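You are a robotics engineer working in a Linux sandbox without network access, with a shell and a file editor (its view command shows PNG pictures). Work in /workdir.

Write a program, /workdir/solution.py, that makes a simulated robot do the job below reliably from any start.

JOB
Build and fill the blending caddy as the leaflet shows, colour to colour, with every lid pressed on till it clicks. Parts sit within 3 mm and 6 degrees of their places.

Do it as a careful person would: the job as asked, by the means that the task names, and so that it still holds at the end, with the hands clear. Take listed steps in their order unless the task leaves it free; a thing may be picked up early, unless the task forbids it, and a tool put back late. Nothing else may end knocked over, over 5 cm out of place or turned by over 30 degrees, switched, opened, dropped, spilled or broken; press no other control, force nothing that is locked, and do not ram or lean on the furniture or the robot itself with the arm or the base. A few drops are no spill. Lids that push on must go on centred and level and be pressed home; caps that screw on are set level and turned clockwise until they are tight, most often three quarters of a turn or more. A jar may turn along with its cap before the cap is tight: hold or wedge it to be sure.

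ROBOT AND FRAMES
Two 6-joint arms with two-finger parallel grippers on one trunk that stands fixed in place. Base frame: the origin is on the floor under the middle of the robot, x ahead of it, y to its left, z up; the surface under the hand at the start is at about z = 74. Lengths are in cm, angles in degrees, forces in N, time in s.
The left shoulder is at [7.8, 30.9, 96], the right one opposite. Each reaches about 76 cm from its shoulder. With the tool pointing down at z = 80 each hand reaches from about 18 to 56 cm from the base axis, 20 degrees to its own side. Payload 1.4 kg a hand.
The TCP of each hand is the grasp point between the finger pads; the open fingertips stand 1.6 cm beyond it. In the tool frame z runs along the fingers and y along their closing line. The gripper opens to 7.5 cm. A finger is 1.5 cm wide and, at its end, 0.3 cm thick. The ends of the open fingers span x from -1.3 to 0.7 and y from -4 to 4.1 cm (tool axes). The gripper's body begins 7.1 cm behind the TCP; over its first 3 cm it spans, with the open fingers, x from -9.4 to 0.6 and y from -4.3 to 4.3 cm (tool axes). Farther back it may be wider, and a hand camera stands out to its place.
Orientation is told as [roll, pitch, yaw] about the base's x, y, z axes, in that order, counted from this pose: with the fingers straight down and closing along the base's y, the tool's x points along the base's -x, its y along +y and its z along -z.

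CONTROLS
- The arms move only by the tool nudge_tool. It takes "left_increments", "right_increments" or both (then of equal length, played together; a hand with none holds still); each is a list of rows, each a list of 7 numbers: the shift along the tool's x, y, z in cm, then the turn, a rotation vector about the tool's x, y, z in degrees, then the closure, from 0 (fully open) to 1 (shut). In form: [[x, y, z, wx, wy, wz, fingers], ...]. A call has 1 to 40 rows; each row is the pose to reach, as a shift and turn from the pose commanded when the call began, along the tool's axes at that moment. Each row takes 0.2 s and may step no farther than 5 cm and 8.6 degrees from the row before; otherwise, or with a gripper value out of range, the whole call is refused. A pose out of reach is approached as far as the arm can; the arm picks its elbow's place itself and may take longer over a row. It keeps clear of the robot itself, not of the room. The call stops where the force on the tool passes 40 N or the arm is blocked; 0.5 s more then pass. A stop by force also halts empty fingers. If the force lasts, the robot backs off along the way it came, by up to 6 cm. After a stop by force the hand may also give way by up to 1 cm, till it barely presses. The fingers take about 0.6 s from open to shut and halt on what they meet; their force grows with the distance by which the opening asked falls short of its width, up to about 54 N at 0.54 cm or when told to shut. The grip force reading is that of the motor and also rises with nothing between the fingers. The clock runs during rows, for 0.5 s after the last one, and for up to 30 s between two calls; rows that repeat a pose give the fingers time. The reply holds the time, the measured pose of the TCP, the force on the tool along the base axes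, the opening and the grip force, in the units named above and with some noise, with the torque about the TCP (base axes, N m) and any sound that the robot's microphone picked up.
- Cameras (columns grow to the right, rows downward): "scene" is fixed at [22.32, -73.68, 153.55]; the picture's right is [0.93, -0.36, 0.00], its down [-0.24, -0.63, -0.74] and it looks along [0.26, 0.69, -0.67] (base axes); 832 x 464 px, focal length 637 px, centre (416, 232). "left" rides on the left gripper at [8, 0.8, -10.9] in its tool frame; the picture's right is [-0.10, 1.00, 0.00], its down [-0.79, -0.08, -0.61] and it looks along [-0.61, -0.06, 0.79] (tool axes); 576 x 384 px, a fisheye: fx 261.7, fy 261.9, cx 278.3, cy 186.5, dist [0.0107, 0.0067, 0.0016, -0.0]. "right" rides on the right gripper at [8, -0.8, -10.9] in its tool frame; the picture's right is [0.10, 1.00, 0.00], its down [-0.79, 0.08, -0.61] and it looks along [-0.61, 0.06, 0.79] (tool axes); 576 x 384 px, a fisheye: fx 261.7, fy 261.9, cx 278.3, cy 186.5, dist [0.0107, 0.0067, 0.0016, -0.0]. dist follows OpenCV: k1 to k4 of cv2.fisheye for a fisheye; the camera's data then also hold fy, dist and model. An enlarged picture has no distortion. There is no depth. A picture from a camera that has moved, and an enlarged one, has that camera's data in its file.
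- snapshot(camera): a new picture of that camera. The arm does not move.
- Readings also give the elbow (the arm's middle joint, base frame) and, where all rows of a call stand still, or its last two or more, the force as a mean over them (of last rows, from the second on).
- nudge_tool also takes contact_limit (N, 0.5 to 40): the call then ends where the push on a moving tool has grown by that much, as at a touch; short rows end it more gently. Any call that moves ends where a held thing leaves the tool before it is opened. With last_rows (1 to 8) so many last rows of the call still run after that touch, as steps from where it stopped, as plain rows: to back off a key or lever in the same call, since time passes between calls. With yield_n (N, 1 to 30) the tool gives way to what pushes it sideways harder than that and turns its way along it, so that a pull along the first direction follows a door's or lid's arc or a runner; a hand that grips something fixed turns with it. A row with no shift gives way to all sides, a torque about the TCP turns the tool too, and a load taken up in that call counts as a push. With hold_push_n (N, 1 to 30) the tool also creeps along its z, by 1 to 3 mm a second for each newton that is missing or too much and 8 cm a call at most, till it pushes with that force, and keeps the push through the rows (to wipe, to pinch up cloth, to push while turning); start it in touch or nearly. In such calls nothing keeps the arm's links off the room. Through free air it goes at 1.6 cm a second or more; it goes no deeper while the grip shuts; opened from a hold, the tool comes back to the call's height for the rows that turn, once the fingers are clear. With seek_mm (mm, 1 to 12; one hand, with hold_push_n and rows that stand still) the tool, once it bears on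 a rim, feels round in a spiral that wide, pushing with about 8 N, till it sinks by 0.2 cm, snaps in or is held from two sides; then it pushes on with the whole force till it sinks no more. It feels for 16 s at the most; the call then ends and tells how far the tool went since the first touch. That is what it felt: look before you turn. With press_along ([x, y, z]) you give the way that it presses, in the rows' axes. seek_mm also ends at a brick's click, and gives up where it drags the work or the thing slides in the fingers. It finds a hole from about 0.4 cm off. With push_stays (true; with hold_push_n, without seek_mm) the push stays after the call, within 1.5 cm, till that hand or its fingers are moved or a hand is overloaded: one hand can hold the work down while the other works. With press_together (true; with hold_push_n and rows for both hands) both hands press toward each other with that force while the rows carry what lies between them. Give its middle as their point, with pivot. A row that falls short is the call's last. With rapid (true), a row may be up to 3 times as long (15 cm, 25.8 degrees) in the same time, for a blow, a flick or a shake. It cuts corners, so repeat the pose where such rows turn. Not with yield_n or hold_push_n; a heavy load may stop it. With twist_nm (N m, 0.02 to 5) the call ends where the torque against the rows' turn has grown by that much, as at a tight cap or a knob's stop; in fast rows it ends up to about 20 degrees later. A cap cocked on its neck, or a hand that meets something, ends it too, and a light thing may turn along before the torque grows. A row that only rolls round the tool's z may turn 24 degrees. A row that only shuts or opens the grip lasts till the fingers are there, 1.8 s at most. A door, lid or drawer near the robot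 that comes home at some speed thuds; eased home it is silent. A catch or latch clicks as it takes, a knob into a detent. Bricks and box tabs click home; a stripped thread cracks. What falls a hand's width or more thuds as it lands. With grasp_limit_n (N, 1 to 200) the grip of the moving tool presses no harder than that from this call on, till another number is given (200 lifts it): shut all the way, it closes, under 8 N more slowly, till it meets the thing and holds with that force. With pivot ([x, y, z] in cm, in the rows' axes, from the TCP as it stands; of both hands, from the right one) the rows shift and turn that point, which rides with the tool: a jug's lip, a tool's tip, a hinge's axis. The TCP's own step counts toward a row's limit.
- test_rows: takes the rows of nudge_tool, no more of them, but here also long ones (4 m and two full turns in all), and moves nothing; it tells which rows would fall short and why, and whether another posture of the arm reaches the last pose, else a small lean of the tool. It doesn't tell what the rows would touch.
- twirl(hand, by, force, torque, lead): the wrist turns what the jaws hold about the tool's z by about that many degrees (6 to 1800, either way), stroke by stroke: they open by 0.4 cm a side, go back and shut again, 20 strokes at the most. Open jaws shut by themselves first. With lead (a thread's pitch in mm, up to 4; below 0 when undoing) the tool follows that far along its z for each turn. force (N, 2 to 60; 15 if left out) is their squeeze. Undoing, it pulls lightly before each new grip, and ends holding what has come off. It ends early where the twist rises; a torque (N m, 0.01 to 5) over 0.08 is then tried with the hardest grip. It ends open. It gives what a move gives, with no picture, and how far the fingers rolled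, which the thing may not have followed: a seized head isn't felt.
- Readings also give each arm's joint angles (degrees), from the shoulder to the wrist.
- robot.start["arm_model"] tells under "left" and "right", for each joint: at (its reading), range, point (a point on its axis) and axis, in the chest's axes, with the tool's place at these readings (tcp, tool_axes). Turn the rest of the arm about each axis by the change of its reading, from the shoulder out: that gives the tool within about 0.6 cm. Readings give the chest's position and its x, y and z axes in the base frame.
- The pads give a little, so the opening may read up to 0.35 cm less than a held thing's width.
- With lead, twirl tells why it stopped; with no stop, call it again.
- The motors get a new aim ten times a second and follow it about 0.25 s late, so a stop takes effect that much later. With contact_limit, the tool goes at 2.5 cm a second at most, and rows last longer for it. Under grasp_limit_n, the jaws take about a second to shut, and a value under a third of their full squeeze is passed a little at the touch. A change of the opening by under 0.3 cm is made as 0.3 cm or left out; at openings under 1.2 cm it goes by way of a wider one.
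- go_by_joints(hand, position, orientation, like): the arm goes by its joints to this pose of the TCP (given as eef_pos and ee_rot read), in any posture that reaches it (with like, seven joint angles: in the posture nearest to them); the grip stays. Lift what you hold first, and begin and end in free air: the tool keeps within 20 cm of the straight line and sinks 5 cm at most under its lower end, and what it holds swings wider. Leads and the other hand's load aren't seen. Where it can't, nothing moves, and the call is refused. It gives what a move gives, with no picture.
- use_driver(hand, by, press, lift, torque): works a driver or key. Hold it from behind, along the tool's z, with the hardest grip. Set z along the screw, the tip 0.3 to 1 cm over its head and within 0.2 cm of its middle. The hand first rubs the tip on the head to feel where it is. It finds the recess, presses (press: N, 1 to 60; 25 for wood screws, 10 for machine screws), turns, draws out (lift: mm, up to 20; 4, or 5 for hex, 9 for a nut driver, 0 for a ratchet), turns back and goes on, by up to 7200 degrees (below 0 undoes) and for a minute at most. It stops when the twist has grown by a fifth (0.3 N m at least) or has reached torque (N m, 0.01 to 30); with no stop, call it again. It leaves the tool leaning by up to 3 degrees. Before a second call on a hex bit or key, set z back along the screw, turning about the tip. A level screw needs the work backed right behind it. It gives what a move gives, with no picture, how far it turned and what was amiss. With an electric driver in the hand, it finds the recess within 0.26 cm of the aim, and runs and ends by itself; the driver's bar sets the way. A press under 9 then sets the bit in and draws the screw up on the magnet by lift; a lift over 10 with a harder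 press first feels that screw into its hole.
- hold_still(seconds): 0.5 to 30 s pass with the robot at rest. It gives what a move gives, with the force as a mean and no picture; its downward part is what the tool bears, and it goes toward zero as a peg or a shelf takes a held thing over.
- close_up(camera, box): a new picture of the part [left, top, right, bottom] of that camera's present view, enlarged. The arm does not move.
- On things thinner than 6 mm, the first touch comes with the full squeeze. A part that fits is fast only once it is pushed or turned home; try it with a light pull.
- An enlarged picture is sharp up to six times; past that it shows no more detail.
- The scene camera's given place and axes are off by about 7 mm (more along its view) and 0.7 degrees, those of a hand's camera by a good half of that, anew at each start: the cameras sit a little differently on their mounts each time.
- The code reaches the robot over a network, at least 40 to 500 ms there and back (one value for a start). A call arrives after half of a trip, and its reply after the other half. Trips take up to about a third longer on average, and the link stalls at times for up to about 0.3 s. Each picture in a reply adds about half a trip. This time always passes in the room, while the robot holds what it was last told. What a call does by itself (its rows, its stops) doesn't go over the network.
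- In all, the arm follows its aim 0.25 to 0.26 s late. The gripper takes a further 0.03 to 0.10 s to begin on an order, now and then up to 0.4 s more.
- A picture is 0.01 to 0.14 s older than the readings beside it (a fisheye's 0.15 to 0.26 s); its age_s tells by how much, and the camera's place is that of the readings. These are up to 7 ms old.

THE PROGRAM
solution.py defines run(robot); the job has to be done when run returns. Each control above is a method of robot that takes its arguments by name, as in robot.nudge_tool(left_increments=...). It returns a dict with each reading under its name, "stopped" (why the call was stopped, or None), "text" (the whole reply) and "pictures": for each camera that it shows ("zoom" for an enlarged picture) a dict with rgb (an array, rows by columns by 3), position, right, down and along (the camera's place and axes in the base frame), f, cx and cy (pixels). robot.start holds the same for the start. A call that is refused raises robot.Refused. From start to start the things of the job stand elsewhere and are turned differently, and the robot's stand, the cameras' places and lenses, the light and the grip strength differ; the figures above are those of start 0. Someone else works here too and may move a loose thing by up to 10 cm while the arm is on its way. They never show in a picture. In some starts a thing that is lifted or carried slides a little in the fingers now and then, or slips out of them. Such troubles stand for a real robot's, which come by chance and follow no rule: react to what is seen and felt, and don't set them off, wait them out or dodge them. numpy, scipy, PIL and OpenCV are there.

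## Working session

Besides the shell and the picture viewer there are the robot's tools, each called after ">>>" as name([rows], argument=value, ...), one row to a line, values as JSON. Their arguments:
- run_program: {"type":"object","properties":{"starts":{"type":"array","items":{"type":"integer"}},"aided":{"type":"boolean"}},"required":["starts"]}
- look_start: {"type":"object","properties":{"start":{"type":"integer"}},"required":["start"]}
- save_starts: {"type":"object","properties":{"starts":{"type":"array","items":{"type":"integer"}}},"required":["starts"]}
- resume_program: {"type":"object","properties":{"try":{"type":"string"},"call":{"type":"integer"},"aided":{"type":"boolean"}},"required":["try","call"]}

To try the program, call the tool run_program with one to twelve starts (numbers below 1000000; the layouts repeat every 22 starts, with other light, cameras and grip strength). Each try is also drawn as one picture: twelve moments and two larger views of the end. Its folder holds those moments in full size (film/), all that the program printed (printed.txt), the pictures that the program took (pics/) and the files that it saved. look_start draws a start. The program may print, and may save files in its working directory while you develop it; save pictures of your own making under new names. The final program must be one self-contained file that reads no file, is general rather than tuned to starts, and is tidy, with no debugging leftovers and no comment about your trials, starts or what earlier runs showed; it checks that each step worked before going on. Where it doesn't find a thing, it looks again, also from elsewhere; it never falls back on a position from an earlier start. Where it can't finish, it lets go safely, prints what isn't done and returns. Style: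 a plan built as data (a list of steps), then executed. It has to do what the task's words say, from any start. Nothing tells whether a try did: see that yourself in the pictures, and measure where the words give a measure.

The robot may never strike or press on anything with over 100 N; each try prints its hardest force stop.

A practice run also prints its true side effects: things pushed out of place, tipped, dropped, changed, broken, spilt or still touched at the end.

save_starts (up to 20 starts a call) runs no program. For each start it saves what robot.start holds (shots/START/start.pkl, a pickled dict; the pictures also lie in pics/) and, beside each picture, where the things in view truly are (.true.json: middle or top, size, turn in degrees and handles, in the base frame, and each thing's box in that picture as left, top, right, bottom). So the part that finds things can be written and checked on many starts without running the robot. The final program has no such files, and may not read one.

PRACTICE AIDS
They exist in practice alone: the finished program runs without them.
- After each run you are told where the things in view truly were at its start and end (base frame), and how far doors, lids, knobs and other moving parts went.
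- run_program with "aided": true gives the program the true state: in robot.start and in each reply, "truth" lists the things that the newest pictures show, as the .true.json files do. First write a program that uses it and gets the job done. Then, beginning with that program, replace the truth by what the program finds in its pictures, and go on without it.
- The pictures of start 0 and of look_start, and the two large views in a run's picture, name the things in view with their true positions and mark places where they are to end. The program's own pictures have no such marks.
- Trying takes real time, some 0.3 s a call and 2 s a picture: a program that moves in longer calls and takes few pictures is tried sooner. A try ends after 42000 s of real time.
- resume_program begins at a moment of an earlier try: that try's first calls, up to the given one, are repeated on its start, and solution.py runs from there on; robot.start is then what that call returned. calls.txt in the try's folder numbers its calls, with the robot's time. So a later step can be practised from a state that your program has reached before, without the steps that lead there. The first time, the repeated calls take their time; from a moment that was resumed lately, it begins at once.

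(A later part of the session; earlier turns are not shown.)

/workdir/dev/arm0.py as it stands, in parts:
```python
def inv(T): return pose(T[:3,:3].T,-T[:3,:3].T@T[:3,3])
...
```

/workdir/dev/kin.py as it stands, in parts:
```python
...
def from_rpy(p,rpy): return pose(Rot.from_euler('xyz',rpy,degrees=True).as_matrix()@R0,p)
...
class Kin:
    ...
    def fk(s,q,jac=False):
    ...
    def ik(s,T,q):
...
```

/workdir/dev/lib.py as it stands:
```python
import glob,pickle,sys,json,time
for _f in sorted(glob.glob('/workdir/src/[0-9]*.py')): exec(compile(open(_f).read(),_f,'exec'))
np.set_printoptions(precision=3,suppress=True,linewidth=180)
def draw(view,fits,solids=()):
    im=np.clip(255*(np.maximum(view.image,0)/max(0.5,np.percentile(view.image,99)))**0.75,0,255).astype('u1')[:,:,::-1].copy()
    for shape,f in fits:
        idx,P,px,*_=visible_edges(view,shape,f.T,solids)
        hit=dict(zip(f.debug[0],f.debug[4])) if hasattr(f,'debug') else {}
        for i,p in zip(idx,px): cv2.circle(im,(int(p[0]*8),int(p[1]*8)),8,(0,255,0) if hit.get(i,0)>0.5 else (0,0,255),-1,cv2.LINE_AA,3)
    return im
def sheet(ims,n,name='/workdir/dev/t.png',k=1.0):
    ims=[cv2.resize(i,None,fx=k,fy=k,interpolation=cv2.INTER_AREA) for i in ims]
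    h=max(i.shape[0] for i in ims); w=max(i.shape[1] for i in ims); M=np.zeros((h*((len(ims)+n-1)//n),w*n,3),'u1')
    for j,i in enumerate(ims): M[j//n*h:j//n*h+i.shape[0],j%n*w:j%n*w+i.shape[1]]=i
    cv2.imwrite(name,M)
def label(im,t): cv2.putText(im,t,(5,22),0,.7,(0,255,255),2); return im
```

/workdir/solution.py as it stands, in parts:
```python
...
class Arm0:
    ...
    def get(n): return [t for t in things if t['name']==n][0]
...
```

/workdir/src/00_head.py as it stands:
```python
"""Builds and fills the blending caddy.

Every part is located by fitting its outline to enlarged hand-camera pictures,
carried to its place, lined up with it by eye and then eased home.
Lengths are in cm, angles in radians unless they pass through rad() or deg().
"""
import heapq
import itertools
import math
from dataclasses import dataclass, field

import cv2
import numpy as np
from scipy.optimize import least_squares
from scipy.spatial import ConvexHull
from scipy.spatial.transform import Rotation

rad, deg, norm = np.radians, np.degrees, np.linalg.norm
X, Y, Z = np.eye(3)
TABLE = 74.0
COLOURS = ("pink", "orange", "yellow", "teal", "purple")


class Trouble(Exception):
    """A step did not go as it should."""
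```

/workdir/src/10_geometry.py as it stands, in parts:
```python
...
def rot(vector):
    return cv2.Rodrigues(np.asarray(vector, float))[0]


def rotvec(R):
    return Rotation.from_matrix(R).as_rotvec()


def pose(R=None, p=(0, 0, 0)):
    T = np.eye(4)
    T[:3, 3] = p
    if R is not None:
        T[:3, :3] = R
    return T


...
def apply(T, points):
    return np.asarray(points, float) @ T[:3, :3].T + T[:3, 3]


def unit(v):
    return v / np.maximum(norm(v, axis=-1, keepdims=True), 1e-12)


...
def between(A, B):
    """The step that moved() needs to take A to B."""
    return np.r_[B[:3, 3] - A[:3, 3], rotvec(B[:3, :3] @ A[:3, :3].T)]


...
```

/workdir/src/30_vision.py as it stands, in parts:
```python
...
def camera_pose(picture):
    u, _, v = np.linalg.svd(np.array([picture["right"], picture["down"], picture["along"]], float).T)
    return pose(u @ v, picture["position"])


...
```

View /workdir/start0/pics/000_scene.png

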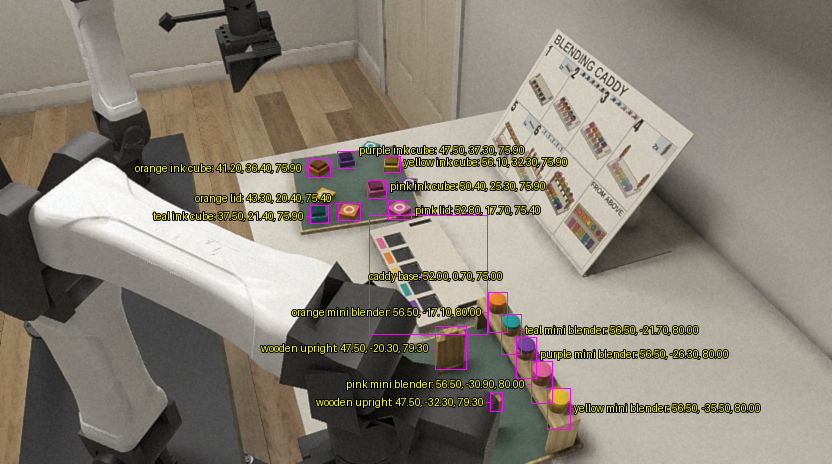

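View /workdir/dev/t.png

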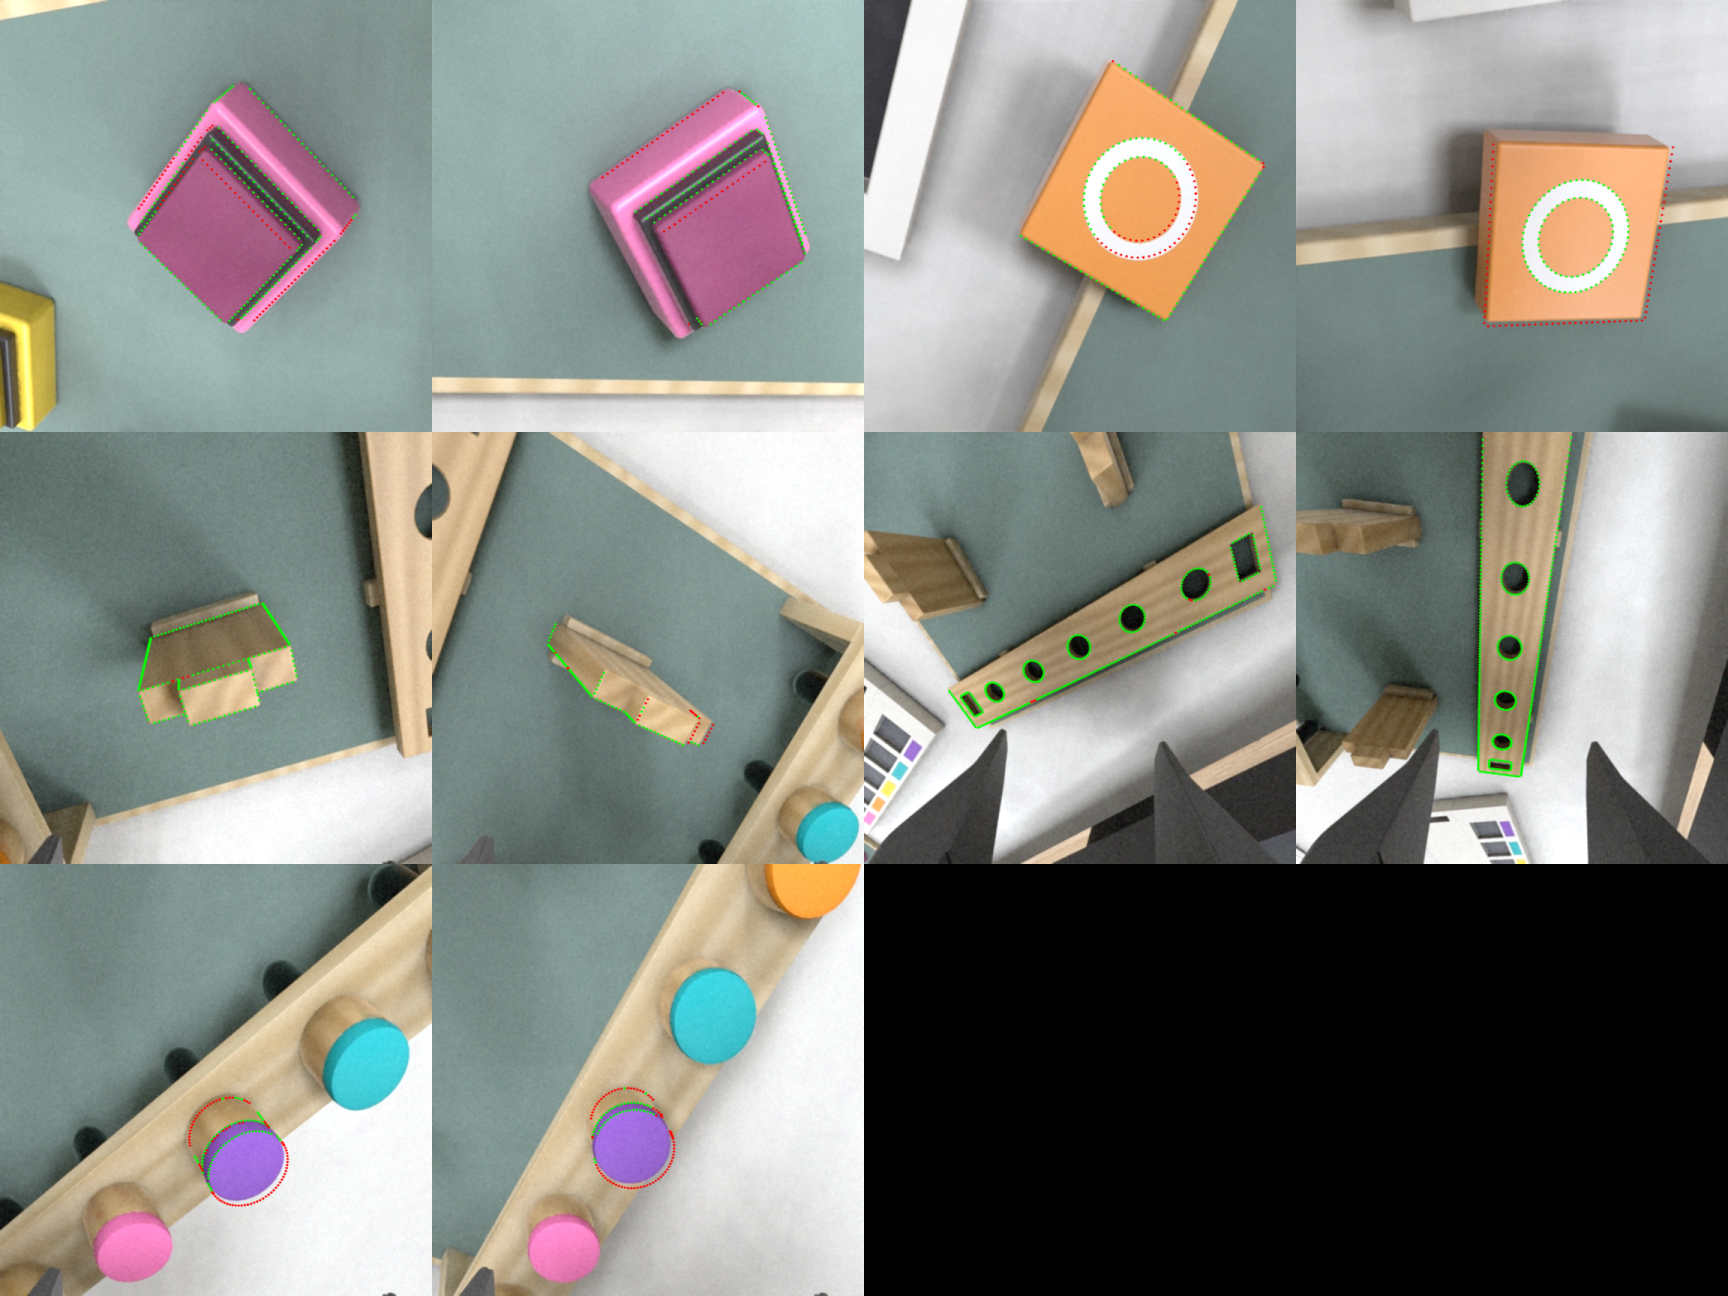

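```bash
cd /workdir; cat dev/c1.py dev/c2.py; python -c "
import pickle
s=pickle.load(open('shots/5/start.pkl','rb'))
print(s.keys()); 
import pprint; pprint.pprint(s['arm_model'],width=200)
import json
t=json.load(open('shots/5/pics/000_scene.true.json')) if __import__('os').path.exists('shots/5/pics/000_scene.true.json') else None
print(str(t)[:1200])
"; ls shots/5 shots/5/pics; cat runs/008_start5/printed.txt | head -20; ls runs/008_start5
```

```text
from v0 import *
np.set_printoptions(precision=3,suppress=True,linewidth=180)
log=pickle.load(open('/workdir/runs/007_start5/log.pkl','rb'))
B=pose(rv([0,0,np.radians(-86)]),[39.7,11.2,76])
p0=np.array([4.2,-2.9,3.44,3.44,-5.55,3.0,1.2,11.2,3.3,1.1,4.5,13.0,0.])
names='pitch py pw ph ly lw lh sx sy sw sh H lz'.split()
def model(p):
    out=[]
    for k in range(-2,3):
        for a,b in ((rect(k*p0[0],p0[1],p0[2],p0[3],0),(k*p[0],p[1],p[2]/p0[2],p[3]/p0[3],0)),(rect(k*p0[0],p0[4],p0[5],p0[6],0),(k*p[0],p[4],p[5]/p0[5],p[6]/p0[6],p[12]))): out.append((a,b))
    for k in(-1,1): out.append((rect(k*p0[7],p0[8],p0[9],p0[10],0),(k*p[7],p[8],p[9]/p0[9],p[10]/p0[10],0)))
    out.append((rect(0,0,25.2,13,0,0.5),(0,0,1,p[11]/13,0)))
    P=np.vstack([(a[0]-a[0].mean(0))*[b[2],b[3],1]+[b[0],b[1],b[4]] for a,b in out]); D=np.vstack([a[1] for a,b in out])
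    return P,D
P0,D0=model(p0)
rng=np.random.default_rng(0)
def gmask(v):
    g=v.img.max(2); m=(g<0.22).astype('u1'); n,l=cv2.connectedComponents(m); 
    return cv2.dilate(np.isin(l,np.setdiff1d(l[-1],[0])).astype('u1'),np.ones((15,15)))
def fit(v,T,sig):
    m=gmask(v)
    for L,sc in ((40,4),(20,2.5),(10,1.5),(5,1),(4,.6)):
        P=app(T,P0); uv=v.proj(P); ok=(uv>5).all(1)&(uv<570).all(1); i=np.where(ok)[0]; i=i[m[uv[i,1].astype(int),uv[i,0].astype(int)]==0]
        P=P[i]; uv,n,s,st=edges(v,P,D0[i]@T[:3,:3].T,L); J=jac(v,P,n,v.T[:3,3]); w=np.clip(st/0.08,0,1)*(st>0.015)
        d=np.zeros(6)
        if L>10:
            G=cv2.GaussianBlur(w.astype('f4'),(0,1),sc); C=np.diag(sig**2)*(L/40)**2
            for it in range(6):
                X=rng.multivariate_normal(d,C,600); S=G[np.arange(len(P)),np.clip(np.round(X@J.T).astype(int)+L,0,2*L)].sum(1); e=X[np.argsort(-S)[:30]]; d=e.mean(0); C=np.cov(e.T)*1.5+C*0.05
        for it in range(6):
            r=s-(J@d)[:,None]; k=(w*np.exp(-r**2/(2*(2*sc)**2))).argmax(1); a=np.arange(len(P)); r=r[a,k]; W=w[a,k]/(1+(r/sc)**2)**2
            d=d+np.linalg.solve((J*W[:,None]).T@J+np.diag(0.1/sig**2),(J*W[:,None]).T@r)
        c=v.T[:3,3]; T=pose(rv(d[3:]),c+d[:3]-rv(d[3:])@c)@T
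    return T,(i,uv+n*s[a,k][:,None],n,W),np.mean(np.abs(r)<1),np.median(np.abs(r))
res=[]
for j,(h,C,r,p) in enumerate(log):
    v=View(p); best=max((fit(v,B,np.array([.7,.7,.7,.04,.04,.04])) for _ in range(3)),key=lambda x:x[1][3].sum())
    T,obs,q,med=best
    Tc=B@inv(T)@v.T; E=inv(v.T)@Tc
    print(j,h,len(obs[0]),round(q,2),round(med,2),E[:3,3],np.degrees(logr(E[:3,:3])))
    res.append((h,r,v.T,Tc,obs,q,v.f,v.c))
pickle.dump(res,open('/workdir/dev/c1.pkl','wb'))
# dimensions
A=np.zeros((13,13)); b=np.zeros(13); dP=[(model(p0+1e-3*e)[0]-P0)/1e-3 for e in np.eye(13)]
for (h,r,T0,Tc,(i,m,n,W),q,f,c),l in zip(res,log):
    if q<0.7: continue
    v=View(l[3],Tc); P=app(B,P0[i]); J=jac(v,P,n,Tc[:3,3]); rr=((m-v.proj(P))*n).sum(1)
    K=np.array([(J[:,:3]*(x[i]@B[:3,:3].T)).sum(1) for x in dP]).T; w=np.sqrt(W)[:,None]
    Q,_=np.linalg.qr(J*w); K=K*w; K-=Q@(Q.T@K); A+=K.T@K; b+=K.T@(rr*w[:,0])
print(dict(zip(names,np.round(p0+np.linalg.solve(A,b),3))))
from v0 import *
from scipy.optimize import least_squares
np.set_printoptions(precision=2,suppress=True,linewidth=180)
res=pickle.load(open('c1.pkl','rb')); st=pickle.load(open('../shots/5/start.pkl','rb')); log=pickle.load(open('/workdir/runs/007_start5/log.pkl','rb'))
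for h in('right','left'):
    K=Kin(st['arm_model'][h]); D=[]; qp=np.radians([-30,5,100,70,90,0])
    for (hh,r,T0,Tc,obs,q,f,c),l in zip(res,log):
        if hh!=h: continue
        Tt=from_rpy(r[h+'_eef_pos'],r[h+'_ee_rot']); qq=np.radians(np.array(r[h+'_joint angles'])[IDX]); sg=np.sign(qq-qp); qp=qq
        if q<0.9: continue
        F,J,P,A=K.fk(qq,True)
        com=[(P[1]+P[2])/2,(P[2]+P[3])/2,(P[3]+P[4])/2,P[5],app(F,np.array([-4.4,0,-9]))]; ms=[1.4,1.0,.45,.4,.7]
        tq=np.array([sum(m*9.81*np.cross(c-P[j],[0,0,-1])@A[j] for k,(m,c) in enumerate(zip(ms,com)) if k+1>=j)/100 for j in range(6)])
        D.append((qq,Tt,T0,Tc,tq,sg,P,A))
    print(h,'mount spread',np.std([(inv(d[1])@d[2])[:3,3] for d in D],0),np.mean([(inv(d[1])@d[2])[:3,3] for d in D],0),'fk',np.std([K.fk(d[0])[:3,3]-d[1][:3,3] for d in D],0))
    for use in ('o','og','ogb','ogbs','ogbst','ogbstp'):
        def f(x,pr=True):
            out=[]
            for qq,Tt,T0,Tc,tq,sg,P,A in D:
                dq=x[:6]+('g' in use)*x[18:24]*tq+('b' in use)*x[24:30]*sg+('s' in use)*x[30:36]*(qq-np.radians([0,40,70,60,90,0]))+('t' in use)*x[36:42]*np.tanh(tq/0.1)
                dq=np.radians(dq)
                T=K.fk(qq+dq)@inv(K.fk(qq))@T0@pose(rv(np.radians(x[9:12])),x[6:9])
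                T=pose(None,x[12:15]+[40,11,76])@pose(rv(np.radians(x[15:18]*[('p' in use),('p' in use),1])),[0,0,0])@pose(None,[-40,-11,-76])@T
                E=inv(Tc)@T; tcp=np.array([0,0,14.])
                out.append(np.r_[(app(E,tcp)-tcp)*10,np.degrees(logr(E[:3,:3]))*5])
            out=np.array(out)
            return np.r_[out.ravel(),x*np.r_[[.2]*6,[1.5]*3,[1.5]*3,[5]*3,[1]*3,[.5]*24]] if pr else out/[1,1,1,5,5,5]
        x=least_squares(f,np.zeros(42)).x
        print(use,'rms mm/deg',f(x,False).std(0),'\n   off',x[:6],'mount',x[6:12],'base',x[12:18],'\n   g',x[18:24],'b',x[24:30],'s',x[30:36],'t',x[36:42])
dict_keys(['stopped', 'text', 't', 'left_eef_pos', 'left_ee_rot', 'left_wrist_force', 'left_wrist_torque', 'left_finger_gap', 'left_grasp_force', 'left_joint angles', 'left_elbow', 'right_eef_pos', 'right_ee_rot', 'right_wrist_force', 'right_wrist_torque', 'right_finger_gap', 'right_grasp_force', 'right_joint angles', 'right_elbow', 'chest position', 'chest axes', 'pictures', 'arm_model'])
{'left': {'at': [29.68, 13.29, 0.0, 87.93, 78.41, 90.12, 29.02],
          'axis': [[0.0, 0.0, -1.0], [0.4952, 0.8688, 0.0], [0.0, 0.0, 0.0], [0.4952, 0.8688, 0.0], [0.4952, 0.8688, 0.0], [0.8688, -0.4952, 0.0063], [-0.0065, 0.0013, 1.0]],
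          'point': [[6.0, 30.0, -4.09], [7.74, 29.01, 0.0], [7.74, 29.01, 0.0], [13.01, 26.0, 25.69], [34.9, 13.52, 26.81], [38.38, 11.55, 19.43], [34.97, 13.5, 15.88]],
          'range': [[-148.0, 173.0], [-88.0, 118.0], [0.0, 0.0], [2.0, 175.0], [-88.0, 88.0], [2.0, 178.0], [-118.0, 118.0]],
          'slides': [False, False, False, False, False, False, False],
          'tcp': [30.65, 13.53, 2.75],
          'tool_axes': [[-0.9999, 0.0115, -0.0065], [0.0115, 0.9999, -0.0013], [0.0065, -0.0013, -1.0]]},
 'right': {'at': [31.16, 15.96, 0.0, 90.34, 73.2, 89.51, 30.59],
           'axis': [[0.0, 0.0, 1.0], [-0.5174, 0.8557, 0.0], [0.0, 0.0, 0.0], [-0.5174, 0.8557, 0.0], [-0.5174, 0.8557, 0.0], [-0.8557, -0.5174, -0.0087], [0.003, 0.0118, -0.9999]],
           'point': [[6.0, -30.0, -4.09], [7.71, -28.96, 0.0], [7.71, -28.96, 0.0], [13.92, -25.21, 25.38], [35.49, -12.17, 24.27], [38.92, -10.09, 16.9], [35.55, -12.1, 13.34]],
           'range': [[-148.0, 173.0], [-88.0, 118.0], [0.0, 0.0], [2.0, 175.0], [-88.0, 88.0], [2.0, 178.0], [-118.0, 118.0]],
           'slides': [False, False, False, False, False, False, False],
           'tcp': [31.19, -11.98, 0.22],
           'tool_axes': [[-0.9999, -0.0099, -0.0032], [-0.01, 0.9999, 0.0118], [0.003, 0.0118, -0.9999]]}}
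{'time_s': 0.0, 'things': [{'name': 'caddy base', 'centre': [39.7, 11.2, 75.0], 'size': [25.2, 13.0, 2.0], 'yaw': -86.0, 'tilt': 0, 'foot_top_z': [74.0, 76.0], 'box': [362, 165, 415, 266]}, {'name': 'pink ink cube', 'centre': [31.9, 32.1, 75.9], 'size': [3.3, 3.3, 2.1], 'yaw': -50.0, 'tilt': 0, 'foot_top_z': [74.9, 77.0], 'box': [339, 153, 357, 169]}, {'name': 'pink mini blender', 'centre': [45.8, -28.2, 80.0], 'size': [2.7, 2.7, 7.5], 'yaw': -105.0, 'tilt': 0, 'foot_top_z': [76.3, 83.8], 'box': [512, 329, 528, 345]}, {'name': 'orange ink cube', 'centre': [26.3, 43.6, 75.9], 'size': [3.3, 3.3, 2.1], 'yaw': 69.0, 'tilt': 0, 'foot_top_z': [74.9, 77.0], 'box': [307, 130, 320, 143]}, {'name': 'orange mini blender', 'centre': [49.4, -14.9, 80.0], 'size': [2.7, 2.7, 7.5], 'yaw': -105.0, 'tilt': 0, 'foot_top_z': [76.3, 83.8], 'box': [495, 265, 509, 281]}, {'name': 'yellow ink cube', 'centre': [39.6, 35.1, 75.9], 'size': [3.3, 3.3, 2.1], 'yaw': 71.0, 'tilt': 0, 'foot_top_z': [74.9, 77.0], 'box': [365, 139, 378, 150]}, {'name': 'yellow mini blender', 'centre': [44.6, -32.7, 80.0], 'size': [2.7, 2.7, 7.5], 'yaw': -105.0, 'tilt': 0, 'foot_top_z': [76.3, 83.8], 'box': [519, 353, 535, 369]}, {'
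shots/5:
pics
start.pkl

shots/5/pics:
000_left.json
000_left.png
000_left.true.json
000_right.json
000_right.png
000_right.true.json
000_scene.json
000_scene.png
000_scene.true.json
STOP stopped in row 17 (left hand): the force on the tool changed by as much as was asked; the commanded pose now lies on the row's line, as far along as the tool got
[36.72, 10.98, 77.01]
[36.87, 10.83, 77.07] 4.95 57.3
[36.35, 10.66, 77.07] [-0.4, -5.7, 3.2] [9.1, -1.5, 3.1] 4.95 None
[35.0, 10.57, 76.98] [-0.5, -9.9, 2.5] [12.3, 1.2, 6.1] 4.95 None
[32.83, 10.39, 77.01] [-0.7, -12.0, 2.2] [11.1, 0.2, 6.0] 4.95 None
[30.38, 10.11, 77.02] [-1.0, -13.7, 2.1] [12.7, -1.4, 2.4] 4.95 None
[29.65, 9.84, 77.03] [0.0, -12.1, -0.3] [9.5, 3.9, 9.3] [-0.5, -0.14, 1.04] 4.95 None
[29.03, 9.84, 77.07] [2.2, -10.7, -10.9] [9.1, 5.4, 15.9] [-0.59, -0.14, 1.35] 5.11 None
STOP stopped in row 6 (left hand): the held thing left the tool; the commanded pose is now the measured one
[28.4, 7.97, 77.21] [-1.0, -10.4, -25.3] [2.0, -0.5, 4.6] [0.08, -0.02, 0.78] 1.21 stopped in row 6 (left hand): the held thing left the tool; the commanded pose is now the measured one
[28.25, 8.02, 77.21] [1.0, -10.3, -31.3] [3.3, -0.3, 8.4] [-0.02, 0.29, 1.45] 1.25 None
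calls.txt
film
film.png
log.pkl
pics
printed.txt
solution.py
```

```bash
cd /workdir/dev; cat > k3.py <<'E'
from lib import *
import kin
log=pickle.load(open('/workdir/runs/007_start5/log.pkl','rb'))
print(log[0][2]['text']); print({k:v for k,v in log[0][3].items() if k!='rgb'})
for n in (0,5,7):
  st=pickle.load(open(f'../shots/{n}/start.pkl','rb'))
  for h in('left','right'):
    m=st['arm_model'][h]; P=np.array(m['point'])[kin.IDX]; A=np.array(m['axis'])[kin.IDX]; q=np.array(m['at'])[kin.IDX]
    W=P[5]+A[5]*((P[4]-P[5])@A[5]); f=P[3]-P[2]
    print(h,'r0',norm((P[1]-P[0])[:2]),'L1',norm(P[2]-P[1]),'L2',norm(f),'c',deg(np.arccos(f[2]/norm(f)))-q[1]-q[2],'L3',norm(W-P[3]),'tcp',np.array(m['tool_axes'])@(m['tcp']-W))
st=pickle.load(open(f'../shots/5/start.pkl','rb'))
for h in('left','right'):
    K=kin.Kin(st['arm_model'][h]); D=[]
    for hh,C,r,p in log:
        if hh!=h: continue
        T=kin.from_rpy(r[h+'_eef_pos'],r[h+'_ee_rot']); q0=rad(np.array(r[h+'_joint angles'])[kin.IDX])
        q,_=K.ik(T,q0); qc,_=K.ik(C,q0); _,J,_,_=K.fk(q,True); J[:3]/=100
        tau=J.T@np.r_[r[h+'_wrist_force'],r[h+'_wrist_torque']]
        D.append(np.r_[deg(qc-q),tau,deg(q-q0)])
    D=np.array(D); print(h); print('err std',D[:,:6].std(0),'mean',D[:,:6].mean(0),'\ntau std',D[:,6:12].std(0),D[:,6:12].mean(0),'\nik-read',D[:,12:].mean(0),D[:,12:].std(0))
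    for j in range(6):
        a=np.polyfit(rad(D[:,j]),D[:,6+j],1); print(j,a,np.corrcoef(D[:,j],D[:,6+j])[0,1])
    print(inv(kin.from_rpy(r[h+'_eef_pos'],r[h+'_ee_rot']))@camera_pose(st['pictures'][h])*0 if 0 else (inv(kin.from_rpy(st[h+'_eef_pos'],st[h+'_ee_rot']))@camera_pose(st['pictures'][h])))
E
python k3.py
```

```text
t: 13.4
left_eef_pos: [29.3, 43.77, 97.36]
left_ee_rot: [0.3, -4.6, 30.4]
left_wrist_force: [1.5, -0.2, -0.2]
left_mean force: [1.06, 0.67, 0.15]
left_wrist_torque: [0.02, 0.04, 0.02]
left_finger_gap: 7.49
left_grasp_force: 0.0
left_joint angles: [-30.4, 5.0, 0.0, 100.2, 70.3, 90.3, -0.1]
left_elbow: [9.7, 32.2, 122.3]
right_eef_pos: [36.19, 2.83, 87.09]
right_ee_rot: [-8.5, -17.0, 75.5]
right_wrist_force: [-1.2, -1.5, 0.5]
right_mean force: [-1.42, -1.27, 0.05]
right_wrist_torque: [-0.01, 0.06, -0.01]
right_finger_gap: 7.49
right_grasp_force: 0.1
right_joint angles: [49.9, 32.9, 0.0, 87.2, 41.0, 90.5, -24.4]
right_elbow: [16.5, -17.49, 118.19]
right joints allow a turn about the tool's z of: [150.0, -90.0]
chest position: [0.01, 0.02, 96.0]
chest axes: [[1.0, 0.0, 0.0], [0.0, 1.0, 0.0], [0.0, 0.0, 1.0]]
{'position': array([32.74, -7.42, 95.2 ]), 'right': array([-0.966,  0.197, -0.17 ]), 'down': array([-0.018,  0.601,  0.799]), 'along': array([ 0.26 ,  0.775, -0.577]), 'f': 322.1, 'cx': 283.9, 'cy': 341.7, 'age_s': 0.227}
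left r0 2.0035967658189104 L1 26.39623079153537 L2 25.222137102156907 c -13.767225944000486 L3 7.404248263820731 tcp [ 4.397  0.007 16.624]
right r0 2.0012496096189496 L1 26.39832949260237 L2 25.22673581738232 c -13.75473848229882 L3 7.395302664144901 tcp [ 4.396  0.006 16.636]
left r0 2.0019240744843443 L1 26.397141890742642 L2 25.22254745262659 c -13.765039532571478 L3 7.404865753428588 tcp [ 4.405 -0.002 16.627]
right r0 2.001424492705133 L1 26.39642021183933 L2 25.22971660562203 c -13.778415979590648 L3 7.404755963163433 tcp [ 4.401  0.009 16.633]
left r0 1.9994499243541954 L1 26.398238577602104 L2 25.228364988639278 c -13.759613729798488 L3 7.4016442303367445 tcp [ 4.405  0.002 16.628]
right r0 1.9975234666956991 L1 26.40394288737953 L2 25.227175822909704 c -13.757968620913104 L3 7.406162808202038 tcp [ 4.394 -0.006 16.627]
left
err std [0.104 0.333 0.352 0.506 0.349 0.594] mean [ 0.04   0.016 -0.056 -0.056  0.077  0.022] 
tau std [0.18  0.262 0.722 0.537 0.089 0.084] [-0.108  0.118  0.18   0.12   0.043  0.002] 
ik-read [-0.006 -0.014  0.013 -0.023 -0.002 -0.005] [0.037 0.05  0.064 0.062 0.042 0.041]
0 [-2.922 -0.106] -0.029538563310596812
1 [21.025  0.113] 0.4664406788750997
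2 [-63.437   0.118] -0.5400052857868205
3 [32.28   0.151] 0.530863752752823
4 [-4.363  0.048] -0.29965189261141456
5 [-2.607  0.003] -0.32166345403757085
[[ -0.096  -0.787  -0.609   8.034]
 [  0.995  -0.077  -0.058   0.762]
 [ -0.001  -0.612   0.791 -10.938]
 [  0.      0.      0.      1.   ]]
right
err std [0.082 0.432 0.543 0.677 0.363 0.599] mean [ 0.001  0.067 -0.147 -0.054  0.052 -0.08 ] 
tau std [0.256 0.374 0.715 0.619 0.096 0.088] [-0.056  0.01  -0.072 -0.043  0.012 -0.02 ] 
ik-read [-0.002  0.012 -0.034  0.027  0.008 -0.007] [0.034 0.076 0.119 0.093 0.044 0.04 ]
0 [-48.279  -0.055] -0.27010382224205487
1 [24.735 -0.018] 0.49957560405382256
2 [-38.919  -0.172] -0.5156386116082301
3 [30.716 -0.014] 0.5865185837879401
4 [-8.232  0.019] -0.54315643104515
5 [ 0.08 -0.02] 0.009490473981666463
[[  0.098  -0.787  -0.609   7.961]
 [  0.995   0.077   0.06   -0.713]
 [ -0.     -0.612   0.791 -10.947]
 [  0.      0.      0.      1.   ]]
```

```bash
cd /workdir; cat > src/40_chain.py <<'E'
# ---------------------------------------------------------------- kinematics

# Joints: azimuth, shoulder, elbow, wrist pitch, wrist yaw, roll.
SHOULDER, UPPER_ARM, FOREARM, CRANK, WRIST = 2.0, 26.4, 25.225, rad(13.76), 7.4
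WRIST_TO_TCP = np.array([4.4, 0, 16.63])
LOWEST, HIGHEST = rad([-140, -88, 2, -88, -88, -118]), rad([140, 118, 175, 88, 88, 118])
DOWN = np.diag([-1.0, 1.0, -1.0])


def chain(root, q):
    """The tool's pose, and a point on and the direction of each joint's axis."""
    out = np.array([math.cos(q[0]), math.sin(q[0]), 0])
    across = np.array([-out[1], out[0], 0])
    pitch = q[1] + q[2] + q[3]
    points = [root, root + SHOULDER * out]
    for length, angle in ((UPPER_ARM, q[1]), (FOREARM, q[1] + q[2] - CRANK), (WRIST, pitch)):
        points.append(points[-1] + length * (math.sin(angle) * out + math.cos(angle) * Z))
    wrist = rot(Z * q[0]) @ rot(Y * pitch)
    R = wrist @ rot(X * q[4]) @ rot(Z * q[5])
    axes = [Z, across, across, across, wrist[:, 0], R[:, 2]]
    return pose(R, points[-1] + R @ WRIST_TO_TCP), np.array(points + points[-1:]), np.array(axes)


def jacobian(root, q):
    T, points, axes = chain(root, q)
    return np.vstack([np.cross(axes, T[:3, 3] - points).T, axes.T])


def solve(root, T):
    """The joints for a pose of the tool; out of reach, the elbow comes out straight."""
    x, y, z = T[:3, 3] - T[:3, :3] @ WRIST_TO_TCP - root
    azimuth = math.atan2(y, x)
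    M = rot(-Z * azimuth) @ T[:3, :3]
    pitch = math.atan2(M[0, 2], M[2, 2]) % (2 * math.pi)
    r, z = math.hypot(x, y) - SHOULDER - WRIST * math.sin(pitch), z - WRIST * math.cos(pitch)
    bend = math.acos(max(-1, min(1, (r * r + z * z - UPPER_ARM ** 2 - FOREARM ** 2) / (2 * UPPER_ARM * FOREARM))))
    shoulder = math.atan2(r, z) - math.atan2(FOREARM * math.sin(bend), UPPER_ARM + FOREARM * math.cos(bend))
    return np.array([azimuth, shoulder, bend + CRANK, pitch - shoulder - bend - CRANK,
                     -math.asin(max(-1, min(1, M[1, 2]))), math.atan2(M[1, 0], M[1, 1])])


def slack(q):
    """How far the joints stay from their stops, and the elbow from being straight."""
    return min((q - LOWEST).min(), (HIGHEST - q).min(), (q[2] - CRANK) / 4)


E
cat > dev/arm1.py <<'E'
def read_pose(r,h): return pose(Rotation.from_euler('xyz',r[h+'_ee_rot'],degrees=True).as_matrix()@DOWN,r[h+'_eef_pos'])
class Arm1:
    def __init__(s,robot,h):
        s.r=robot; s.h=h; s.root=np.array([6,30 if h=='left' else -30,96.]); s.read(robot.start); s.aim=s.q.copy(); s.g=0.; s.log=[]
    def read(s,r):
        s.last=r; s.T=read_pose(r,s.h); s.q=solve(s.root,s.T)
    def fk(s,q): return chain(s.root,q)[0]
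    def play(s,Q,**kw):
        for k in range(0,len(Q),40):
            I=inv(s.fk(s.aim)); rows=[]
            for q in Q[k:k+40]:
                D=I@s.fk(q); rows.append([float(x) for x in (*D[:3,3],*deg(rotvec(D[:3,:3])),s.g)])
            r=s.r.nudge_tool(**{s.h+'_increments':rows},**kw); s.read(r); s.aim=np.array(q)
            s.log.append((s.aim.copy(),s.q.copy(),{k:v for k,v in r.items() if k not in('pictures','truth')}))
            if r['stopped']: print('STOP',r['stopped']); s.aim=s.q.copy(); break
        return r
    def goq(s,q,hold=3,speed=3):
        n=1
        while True:
            Q=[s.aim+(q-s.aim)*i/n for i in range(n+1)]; Ts=[s.fk(x) for x in Q]
            if all(norm(between(a,b)[:3])<speed and norm(between(a,b)[3:])<0.13 for a,b in zip(Ts,Ts[1:])): break
            n+=1
        return s.play(Q[1:]+[q]*hold)
    def go(s,T,**kw):
        q=solve(s.root,T); assert slack(q)>0,deg(q)
        return s.goq(q,**kw)
    def sync(s):
        T=s.fk(s.aim); e=Rotation.from_matrix(T[:3,:3]@DOWN).as_euler('xyz',degrees=True)
        try: r=s.r.go_by_joints(hand=s.h,position=[float(x) for x in T[:3,3]],orientation=[float(x) for x in e]); s.read(r); print('sync',r['stopped'],deg(s.q-s.aim))
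        except s.r.Refused as x: print('sync refused',x)
    def park(s): s.goq(rad([30 if s.h=='left' else -30,5,100,70,0,0]))
E
cat > dev/exp4.py <<'E'
import pickle
np.set_printoptions(precision=2,suppress=True,linewidth=180)
def run(robot):
    L,R=Arm1(robot,'left'),Arm1(robot,'right'); out={}
    L.park(); R.park(); L.sync(); R.sync()
    # photos
    ph=[]
    for roll in (0,90):
        R.goq(rad([20,25,100,-20,0,roll])); R.goq(rad([35,25,130,-65,0,roll])); print(R.T)
        mid=apply(R.T,[-2,0,-6])
        for k,(lean,az) in enumerate(((-15,-40),(0,-20),(-30,-60))):
            Rr=rot(Z*rad(az))@rot(Y*rad(lean))@DOWN
            T=pose(Rr,mid-Rr@(np.array([8,.8,-10.9])+32*unit(np.array([-.3,0,.95]))))
            L.go(T,hold=5)
            for g in (0,1):
                R.g=g; R.play([R.aim]*5)
                z=robot.close_up(camera='left',box=[150,0,410,260]); ph.append((z['pictures']['zoom'],R.T.copy(),L.T.copy(),g))
        L.park()
    R.g=0; R.goq(rad([20,25,100,-20,0,0])); R.park(); out['photos']=ph
    # settling
    rng=np.random.default_rng(0); a=R; res={}
    def err(T): e=between(T,a.T); return np.r_[e[:3]*10,deg(e[3:])]
    for method in ('plain','same','dither','dither2'):
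        E=[]
        for n in range(8):
            T=pose(rot(Z*rad(rng.uniform(-30,110)))@rot(Y*rad(-8))@DOWN,[rng.uniform(28,38),rng.uniform(-12,0),rng.uniform(90,92)])
            q=solve(a.root,T); a.goq(q); e=[err(T)]
            for it in range(5):
                if method=='plain': x=a.aim+0.8*(q-a.q); a.play([x]*3)
                if method=='same':
                    d=rad([.4,-1,-1,1.5,1.2,1.5]); x=a.aim+(q-a.q)*(it>0); a.play([x+d,x+d,x+d*.6,x+d*.3,x,x,x])
                if method=='dither':
                    d=rad([.3,.7,-.9,1.2,1,1.3]); x=a.aim+(q-a.q)*(it>0); a.play([x+d*(-.75)**k for k in range(7)]+[x,x])
                if method=='dither2':
                    d=rad([.15,.4,-.5,.6,.5,.6]); x=a.aim+(q-a.q)*.7; a.play([x+d*(-1)**k*(1-k/8) for k in range(8)]+[x])
                e.append(err(T))
            E.append(e)
        print(method,'\n',np.sqrt(np.mean(np.square(E),0))); res[method]=E
    out['settle']=res; out['logR']=list(R.log); R.park()
    # stiffness
    a=L; a.g=1; a.log=[]
    for p,yaw,lean in (((24,-2),-60,0),((26,-6),10,-15)):
        T=pose(rot(Z*rad(yaw))@rot(Y*rad(lean))@DOWN,[*p,90]); a.go(T)
        for z in (80,77,76,75.5,75,74.5,74,73,72,71,70,72,74,76,78):
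            T[2,3]=z; r=a.go(T,hold=4,speed=1.5); print(z,a.T[:3,3],deg(a.aim-a.q),r['left_mean force'],r['left_wrist_torque'])
        T[2,3]=90; a.go(T)
    out['logL']=a.log; a.g=0; a.park()
    pickle.dump(out,open('log.pkl','wb'))
E
cat src/00_head.py src/10_geometry.py src/40_chain.py dev/arm1.py dev/exp4.py > solution.py
cd dev; cat > k4.py <<'E'
from lib import *
exec(open('arm1.py').read())
log=pickle.load(open('/workdir/runs/007_start5/log.pkl','rb'))
for hh,C,r,p in log[::12]:
    root=np.array([6,30 if hh=='left' else -30,96.]); T=read_pose(r,hh); q=solve(root,T); print(hh,deg(q),r[hh+'_joint angles'],np.abs(chain(root,q)[0]-T).max())
root=np.array([6,-30,96.]); T=chain(root,rad([35,25,130,-65,0,0]))[0]; print(T)
mid=apply(T,[-2,0,-6])
for k,(lean,az) in enumerate(((-15,-40),(0,-20),(-30,-60))):
            Rr=rot(Z*rad(az))@rot(Y*rad(lean))@DOWN
            T=pose(Rr,mid-Rr@(np.array([8,.8,-10.9])+32*unit(np.array([-.3,0,.95])))); print(T[:3,3],deg(solve(root*[1,-1,1],T)))
for t in json.load(open('../shots/5/pics/000_scene.true.json'))['things']: print(t['name'],t['centre'],end='; ')
E
python k4.py
```

```text
right [ 49.914  32.891  87.132  41.033   0.483 -24.394] [49.9, 32.9, 0.0, 87.2, 41.0, 90.5, -24.4] 2.842170943040401e-14
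right [49.542 54.508 43.15  63.99  -0.204 22.766] [49.5, 54.6, 0.0, 43.0, 64.0, 89.8, 22.8] 1.4210854715202004e-14
right [53.906 60.428 37.618 73.608  0.068 19.215] [53.9, 60.6, 0.0, 37.3, 73.8, 90.0, 19.2] 2.220446049250313e-16
left [ -7.361  11.862 125.492  19.112   2.993 -85.153] [7.4, 11.9, 0.0, 125.5, 19.1, 87.0, 85.1] 1.4210854715202004e-14
left [-38.639  29.129 104.413  49.071   0.612  50.25 ] [38.6, 29.2, 0.0, 104.3, 49.1, 89.4, -50.2] 3.552713678800501e-15
[[ 0.    -0.574  0.819 49.398]
 [ 0.     0.819  0.574  0.388]
 [-1.     0.     0.    95.857]
 [ 0.     0.     0.     1.   ]]
[ 38.869   0.613 116.38 ] [-41.801  41.892  13.76  109.355  -0.466  -1.74 ]
[ 42.672  -3.246 117.471] [-40.417  48.593  13.76  117.647  -0.    -20.417]
[ 38.178   6.267 114.025] [-33.533  29.889  27.322  95.458  12.876  23.324]
caddy base [39.7, 11.2, 75.0]; pink ink cube [31.9, 32.1, 75.9]; pink mini blender [45.8, -28.2, 80.0]; orange ink cube [26.3, 43.6, 75.9]; orange mini blender [49.4, -14.9, 80.0]; yellow ink cube [39.6, 35.1, 75.9]; yellow mini blender [44.6, -32.7, 80.0]; teal ink cube [36.6, 51.5, 75.9]; teal mini blender [48.2, -19.3, 80.0]; purple ink cube [35.6, 40.8, 75.9]; purple mini blender [47.0, -23.8, 80.0]; wooden upright [39.9, -15.6, 79.3]; wooden upright [36.8, -27.2, 79.3]; tool rail [30.3, -19.2, 76.2]; pink lid [50.3, 31.6, 75.4]; orange lid [42.5, 27.9, 75.4]; 
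```

```bash
cd /workdir; python - <<'E'
import re
s=open('dev/exp4.py').read()
a=s.index("    for roll in (0,90):"); b=s.index("    R.g=0; R.goq(rad([20,25")
s=s[:a]+'''    lq=rad([-50,5,128,-13,0,0])
    L.goq(lq,hold=5); print(L.T)
    for roll in (0,90,-90):
        T=pose(rot(Z*rad(-50+90+roll))@DOWN,[0,0,0]); T[:3,3]=np.array([48,-19,90])-T[:3,:3]@[-2,0,-6]+[0,0,8]*np.array(1)
        R.go(T)
        for g in (0,1):
            R.g=g; R.play([R.aim]*5)
            z=robot.close_up(camera='left',box=[150,0,410,260]); ph.append((z['pictures']['zoom'],R.T.copy(),L.T.copy(),g))
'''+s[b:]
s=s.replace("R.g=0; R.goq(rad([20,25,100,-20,0,0])); R.park()","R.g=0; R.park(); L.park()")
open('dev/exp4.py','w').write(s)
E
cd dev; python - <<'E'
from lib import *
rl=np.array([6,30,96.]); rr=rl*[1,-1,1]
for lq in ([-50,5,128,-13,0,0],[-50,-15,140,-20,0,0],[-50,-10,145,-35,0,0],[-50,0,155,-60,0,0],[-50,10,160,-75,0,0]):
  T=chain(rl,rad(lq))[0]; c=apply(T,[8,.8,-10.9]); print(lq,T[:3,3],c,T[:3,2],c+30*T[:3,:3]@unit(np.array([-.15,0,1])))
for roll in (0,90,-90):
  T=pose(rot(Z*rad(-50+90+roll))@DOWN,[0,0,0]); T[:3,3]=np.array([42,-16,100])-T[:3,:3]@[-2,0,-6]; print(deg(solve(rr,T)),T[:3,3])
E
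```

```text
[-50, 5, 128, -13, 0, 0] [34.876 -4.413 94.152] [26.85   6.397 92.674] [ 0.557 -0.663 -0.5  ] [ 44.795 -14.99   81.694]
[-50, -15, 140, -20, 0, 0] [ 32.194  -1.217 101.893] [24.709  8.949 96.986] [ 0.621 -0.74  -0.259] [ 43.869 -13.886  93.606]
[-50, -10, 145, -35, 0, 0] [ 32.923  -2.085 100.411] [25.742  7.716 94.425] [ 0.633 -0.754 -0.174] [ 45.02  -15.257  93.656]
[-50, 0, 155, -60, 0, 0] [32.578 -1.674 96.253] [25.763  7.692 89.233] [ 0.64  -0.763 -0.087] [ 45.01  -15.245  91.081]
[-50, 10, 160, -75, 0, 0] [31.906 -0.874 92.434] [25.091  8.493 85.415] [ 0.64  -0.763 -0.087] [ 44.338 -14.445  87.262]
[ 22.331  31.229  73.769  75.003  -0.    -17.669] [ 40.468 -17.286  94.   ]
[  24.686   24.107   84.354   71.539   -0.    -105.314] [ 43.286 -17.532  94.   ]
[17.949 27.706 79.107 73.188 -0.    67.949] [ 40.714 -14.468  94.   ]
```

```bash
cd /workdir; sed -i 's/lq=rad(\[-50,5,128,-13,0,0\])/lq=rad([-50,-18,140,-16,0,0])/; s/np.array(\[48,-19,90\])-T\[:3,:3\]@\[-2,0,-6\]+\[0,0,8\]\*np.array(1)/np.array([43,-14,98])-T[:3,:3]@[-2,0,-6]/; s/box=\[150,0,410,260\]/box=[170,0,390,220]/' dev/exp4.py; cat src/00_head.py src/10_geometry.py src/40_chain.py dev/arm1.py dev/exp4.py > solution.py; grep -n "43,-14" solution.py
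```

```text
218:        T=pose(rot(Z*rad(-50+90+roll))@DOWN,[0,0,0]); T[:3,3]=np.array([43,-14,98])-T[:3,:3]@[-2,0,-6]
```

>>> run_program(starts=[5])

```text
start 5: the program crashed; ended at 505 s after 225 calls; force stops 1, the hardest at 50 N; side effects: none; picture: runs/009_start5/film.png
truly, at the start (base frame, cm): caddy base middle [39.7, 11.2, 75.0], turned -86.0 degrees; pink ink cube middle [31.9, 32.1, 75.9], turned -50.0 degrees; pink mini blender middle [45.8, -28.2, 80.0], turned -105.0 degrees; orange ink cube middle [26.3, 43.6, 75.9], turned 69.0 degrees; orange mini blender middle [49.4, -14.9, 80.0], turned -105.0 degrees; yellow ink cube middle [39.6, 35.1, 75.9], turned 71.0 degrees; yellow mini blender middle [44.6, -32.7, 80.0], turned -105.0 degrees; teal ink cube middle [36.6, 51.5, 75.9], turned 101.0 degrees; teal mini blender middle [48.2, -19.3, 80.0], turned -105.0 degrees; purple ink cube middle [35.6, 40.8, 75.9], turned 63.0 degrees; purple mini blender middle [47.0, -23.8, 80.0], turned -105.0 degrees; wooden upright middle [39.9, -15.6, 79.3], turned -105.0 degrees; wooden upright middle [36.8, -27.2, 79.3], turned -105.0 degrees; tool rail middle [30.3, -19.2, 76.2], turned -105.0 degrees; pink lid middle [50.3, 31.6, 75.4], turned -147.0 degrees; orange lid middle [42.5, 27.9, 75.4], turned 84.0 degrees
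truly, at the end (base frame, cm): caddy base middle [39.7, 11.2, 75.0], turned -86.0 degrees; pink ink cube middle [31.9, 32.1, 75.9], turned -50.0 degrees; pink mini blender middle [45.8, -28.2, 80.0], turned -105.0 degrees; orange ink cube middle [26.3, 43.6, 75.9], turned 69.0 degrees; orange mini blender middle [49.4, -14.9, 80.0], turned -105.0 degrees; yellow ink cube middle [39.6, 35.1, 75.9], turned 71.0 degrees; yellow mini blender middle [44.6, -32.7, 80.0], turned -105.0 degrees; teal ink cube middle [36.6, 51.5, 75.9], turned 101.0 degrees; teal mini blender middle [48.2, -19.3, 80.0], turned -105.0 degrees; purple ink cube middle [35.6, 40.8, 75.9], turned 63.0 degrees; purple mini blender middle [47.0, -23.8, 80.0], turned -105.0 degrees; wooden upright middle [39.9, -15.6, 79.3], turned -105.0 degrees; wooden upright middle [36.8, -27.2, 79.3], turned -105.0 degrees; tool rail middle [30.3, -19.2, 76.2], turned -105.0 degrees; pink lid middle [50.3, 31.6, 75.4], turned -147.0 degrees; orange lid middle [42.5, 27.9, 75.4], turned 84.0 degrees
 0.01 0.48 0.32 0.29]
[[ -0.19   0.77   0.61  31.29]
 [  0.22   0.64  -0.73  -0.48]
 [ -0.96  -0.01  -0.29 102.04]
 [  0.     0.     0.     1.  ]]
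plain 
 [[1.25 0.91 1.06 0.34 0.42 0.59]
 [0.38 0.55 0.41 0.14 0.15 0.14]
 [0.46 0.73 0.55 0.09 0.11 0.1 ]
 [0.32 0.27 0.74 0.09 0.15 0.08]
 [1.19 0.73 0.59 0.16 0.2  0.19]
 [1.06 0.98 0.74 0.17 0.29 0.2 ]]
same 
 [[1.22 1.85 1.09 0.5  0.35 0.71]
 [0.91 1.46 1.79 0.42 0.14 0.57]
 [0.58 0.72 0.81 0.15 0.16 0.14]
 [0.61 0.78 1.07 0.11 0.18 0.11]
 [0.54 0.91 0.76 0.12 0.23 0.13]
 [0.77 0.53 1.02 0.18 0.15 0.16]]
dither 
 [[0.97 1.31 1.08 0.46 0.34 0.7 ]
 [0.49 0.86 0.82 0.22 0.16 0.22]
 [0.72 1.07 0.59 0.15 0.17 0.19]
 [0.56 0.57 0.67 0.14 0.14 0.07]
 [0.91 1.16 1.03 0.18 0.21 0.1 ]
 [0.84 1.3  1.1  0.18 0.24 0.07]]
dither2 
 [[0.95 1.29 1.32 0.51 0.39 0.78]
 [0.44 0.51 0.64 0.14 0.13 0.14]
 [0.83 1.2  1.28 0.29 0.22 0.2 ]
 [0.49 0.88 0.61 0.21 0.11 0.15]
 [0.88 1.03 0.74 0.21 0.19 0.13]
 [0.65 0.86 0.5  0.15 0.14 0.16]]
80 [23.93 -2.03 80.3 ] [ 0.02  0.24  0.32 -0.67 -0.3  -0.28] [-0.3, 0.11, 0.59] [0.02, 0.01, -0.03]
77 [23.96 -2.12 77.26] [ 0.03  0.08  0.54 -0.72 -0.3  -0.17] [-0.1, 0.27, 0.67] [-0.03, 0.02, -0.03]
76 [23.91 -2.05 76.16] [ 0.04  0.04  0.33 -0.57 -0.3  -0.16] [-0.31, 0.58, 0.73] [-0.02, 0.01, 0.01]
75.5 [23.89 -2.04 75.75] [ 0.06  0.11  0.43 -0.84 -0.3  -0.14] [-0.63, 0.61, 4.18] [-0.04, -0.03, -0.03]
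75 [23.91 -2.   75.67] [ 0.01  0.62  0.61 -1.62 -0.3  -0.19] [0.1, -0.66, 12.03] [-0.11, -0.03, -0.05]
74.5 [23.86 -1.95 75.58] [ 0.03  1.13  0.75 -2.47 -0.3  -0.17] [0.13, -0.2, 20.52] [-0.15, -0.09, -0.04]
74 [23.72 -1.75 75.42] [ 0.11  1.35  1.09 -3.84 -0.21 -0.09] [0.52, -1.05, 28.79] [-0.21, -0.08, -0.01]
73 [23.63 -1.5  74.98] [ 0.04  2.03  1.19 -5.32 -0.22 -0.16] [0.59, -1.12, 38.26] [-0.29, -0.13, -0.05]
STOP stopped in row 2 (left hand): the force on the tool passed its limit at 50 N (the readings are from after the stop); the commanded pose is now the measured one
Traceback (most recent call last):
  File "solution.py", line 249, in run
    T[2,3]=z; r=a.go(T,hold=4,speed=1.5); print(z,a.T[:3,3],deg(a.aim-a.q),r['left_mean force'],r['left_wrist_torque'])
                                                                           ~^^^^^^^^^^^^^^^^^^^
KeyError: 'left_mean force'
```

```bash
cd /workdir; python - <<'E'
s=open('dev/exp4.py').read()
a=s.index("    # settling"); b=s.index("    # stiffness")
s=s[:a]+s[b:]
s=s.replace("for p,yaw,lean in (((24,-2),-60,0),((26,-6),10,-15)):","pickle.dump(out,open('log.pkl','wb'))\n    for p,yaw,lean in (((24,-2),-60,0),((26,-6),10,-15),((42,-3),-45,-12),((40,-1),45,0)):")
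s=s.replace("(80,77,76,75.5,75,74.5,74,73,72,71,70,72,74,76,78)","(80,77,76,75.75,75.5,75.25,75,74.75,74.5,74.5,74.75,75,75.25,75.5,76,77)")
s=s.replace("r['left_mean force']","r.get('left_mean force'),r['t']")
open('dev/exp4.py','w').write(s)
E
cat src/00_head.py src/10_geometry.py src/40_chain.py dev/arm1.py dev/exp4.py > solution.py; head -5 runs/009_start5/printed.txt; head -12 runs/009_start5/calls.txt | cut -c1-200
```

```text
sync None [ 0.11  0.13  0.09  0.28 -0.19  0.11]
sync None [0.09 0.11 0.01 0.48 0.32 0.29]
[[ -0.19   0.77   0.61  31.29]
 [  0.22   0.64  -0.73  -0.48]
 [ -0.96  -0.01  -0.29 102.04]
1 3.5 s nudge_tool
2 7.2 s nudge_tool
3 8.1 s go_by_joints
4 9.1 s go_by_joints
5 14.8 s nudge_tool
6 18.8 s nudge_tool
7 20.5 s nudge_tool
8 20.7 s close_up
9 23.0 s nudge_tool
10 23.2 s close_up
11 27.3 s nudge_tool
12 29.8 s nudge_tool
```

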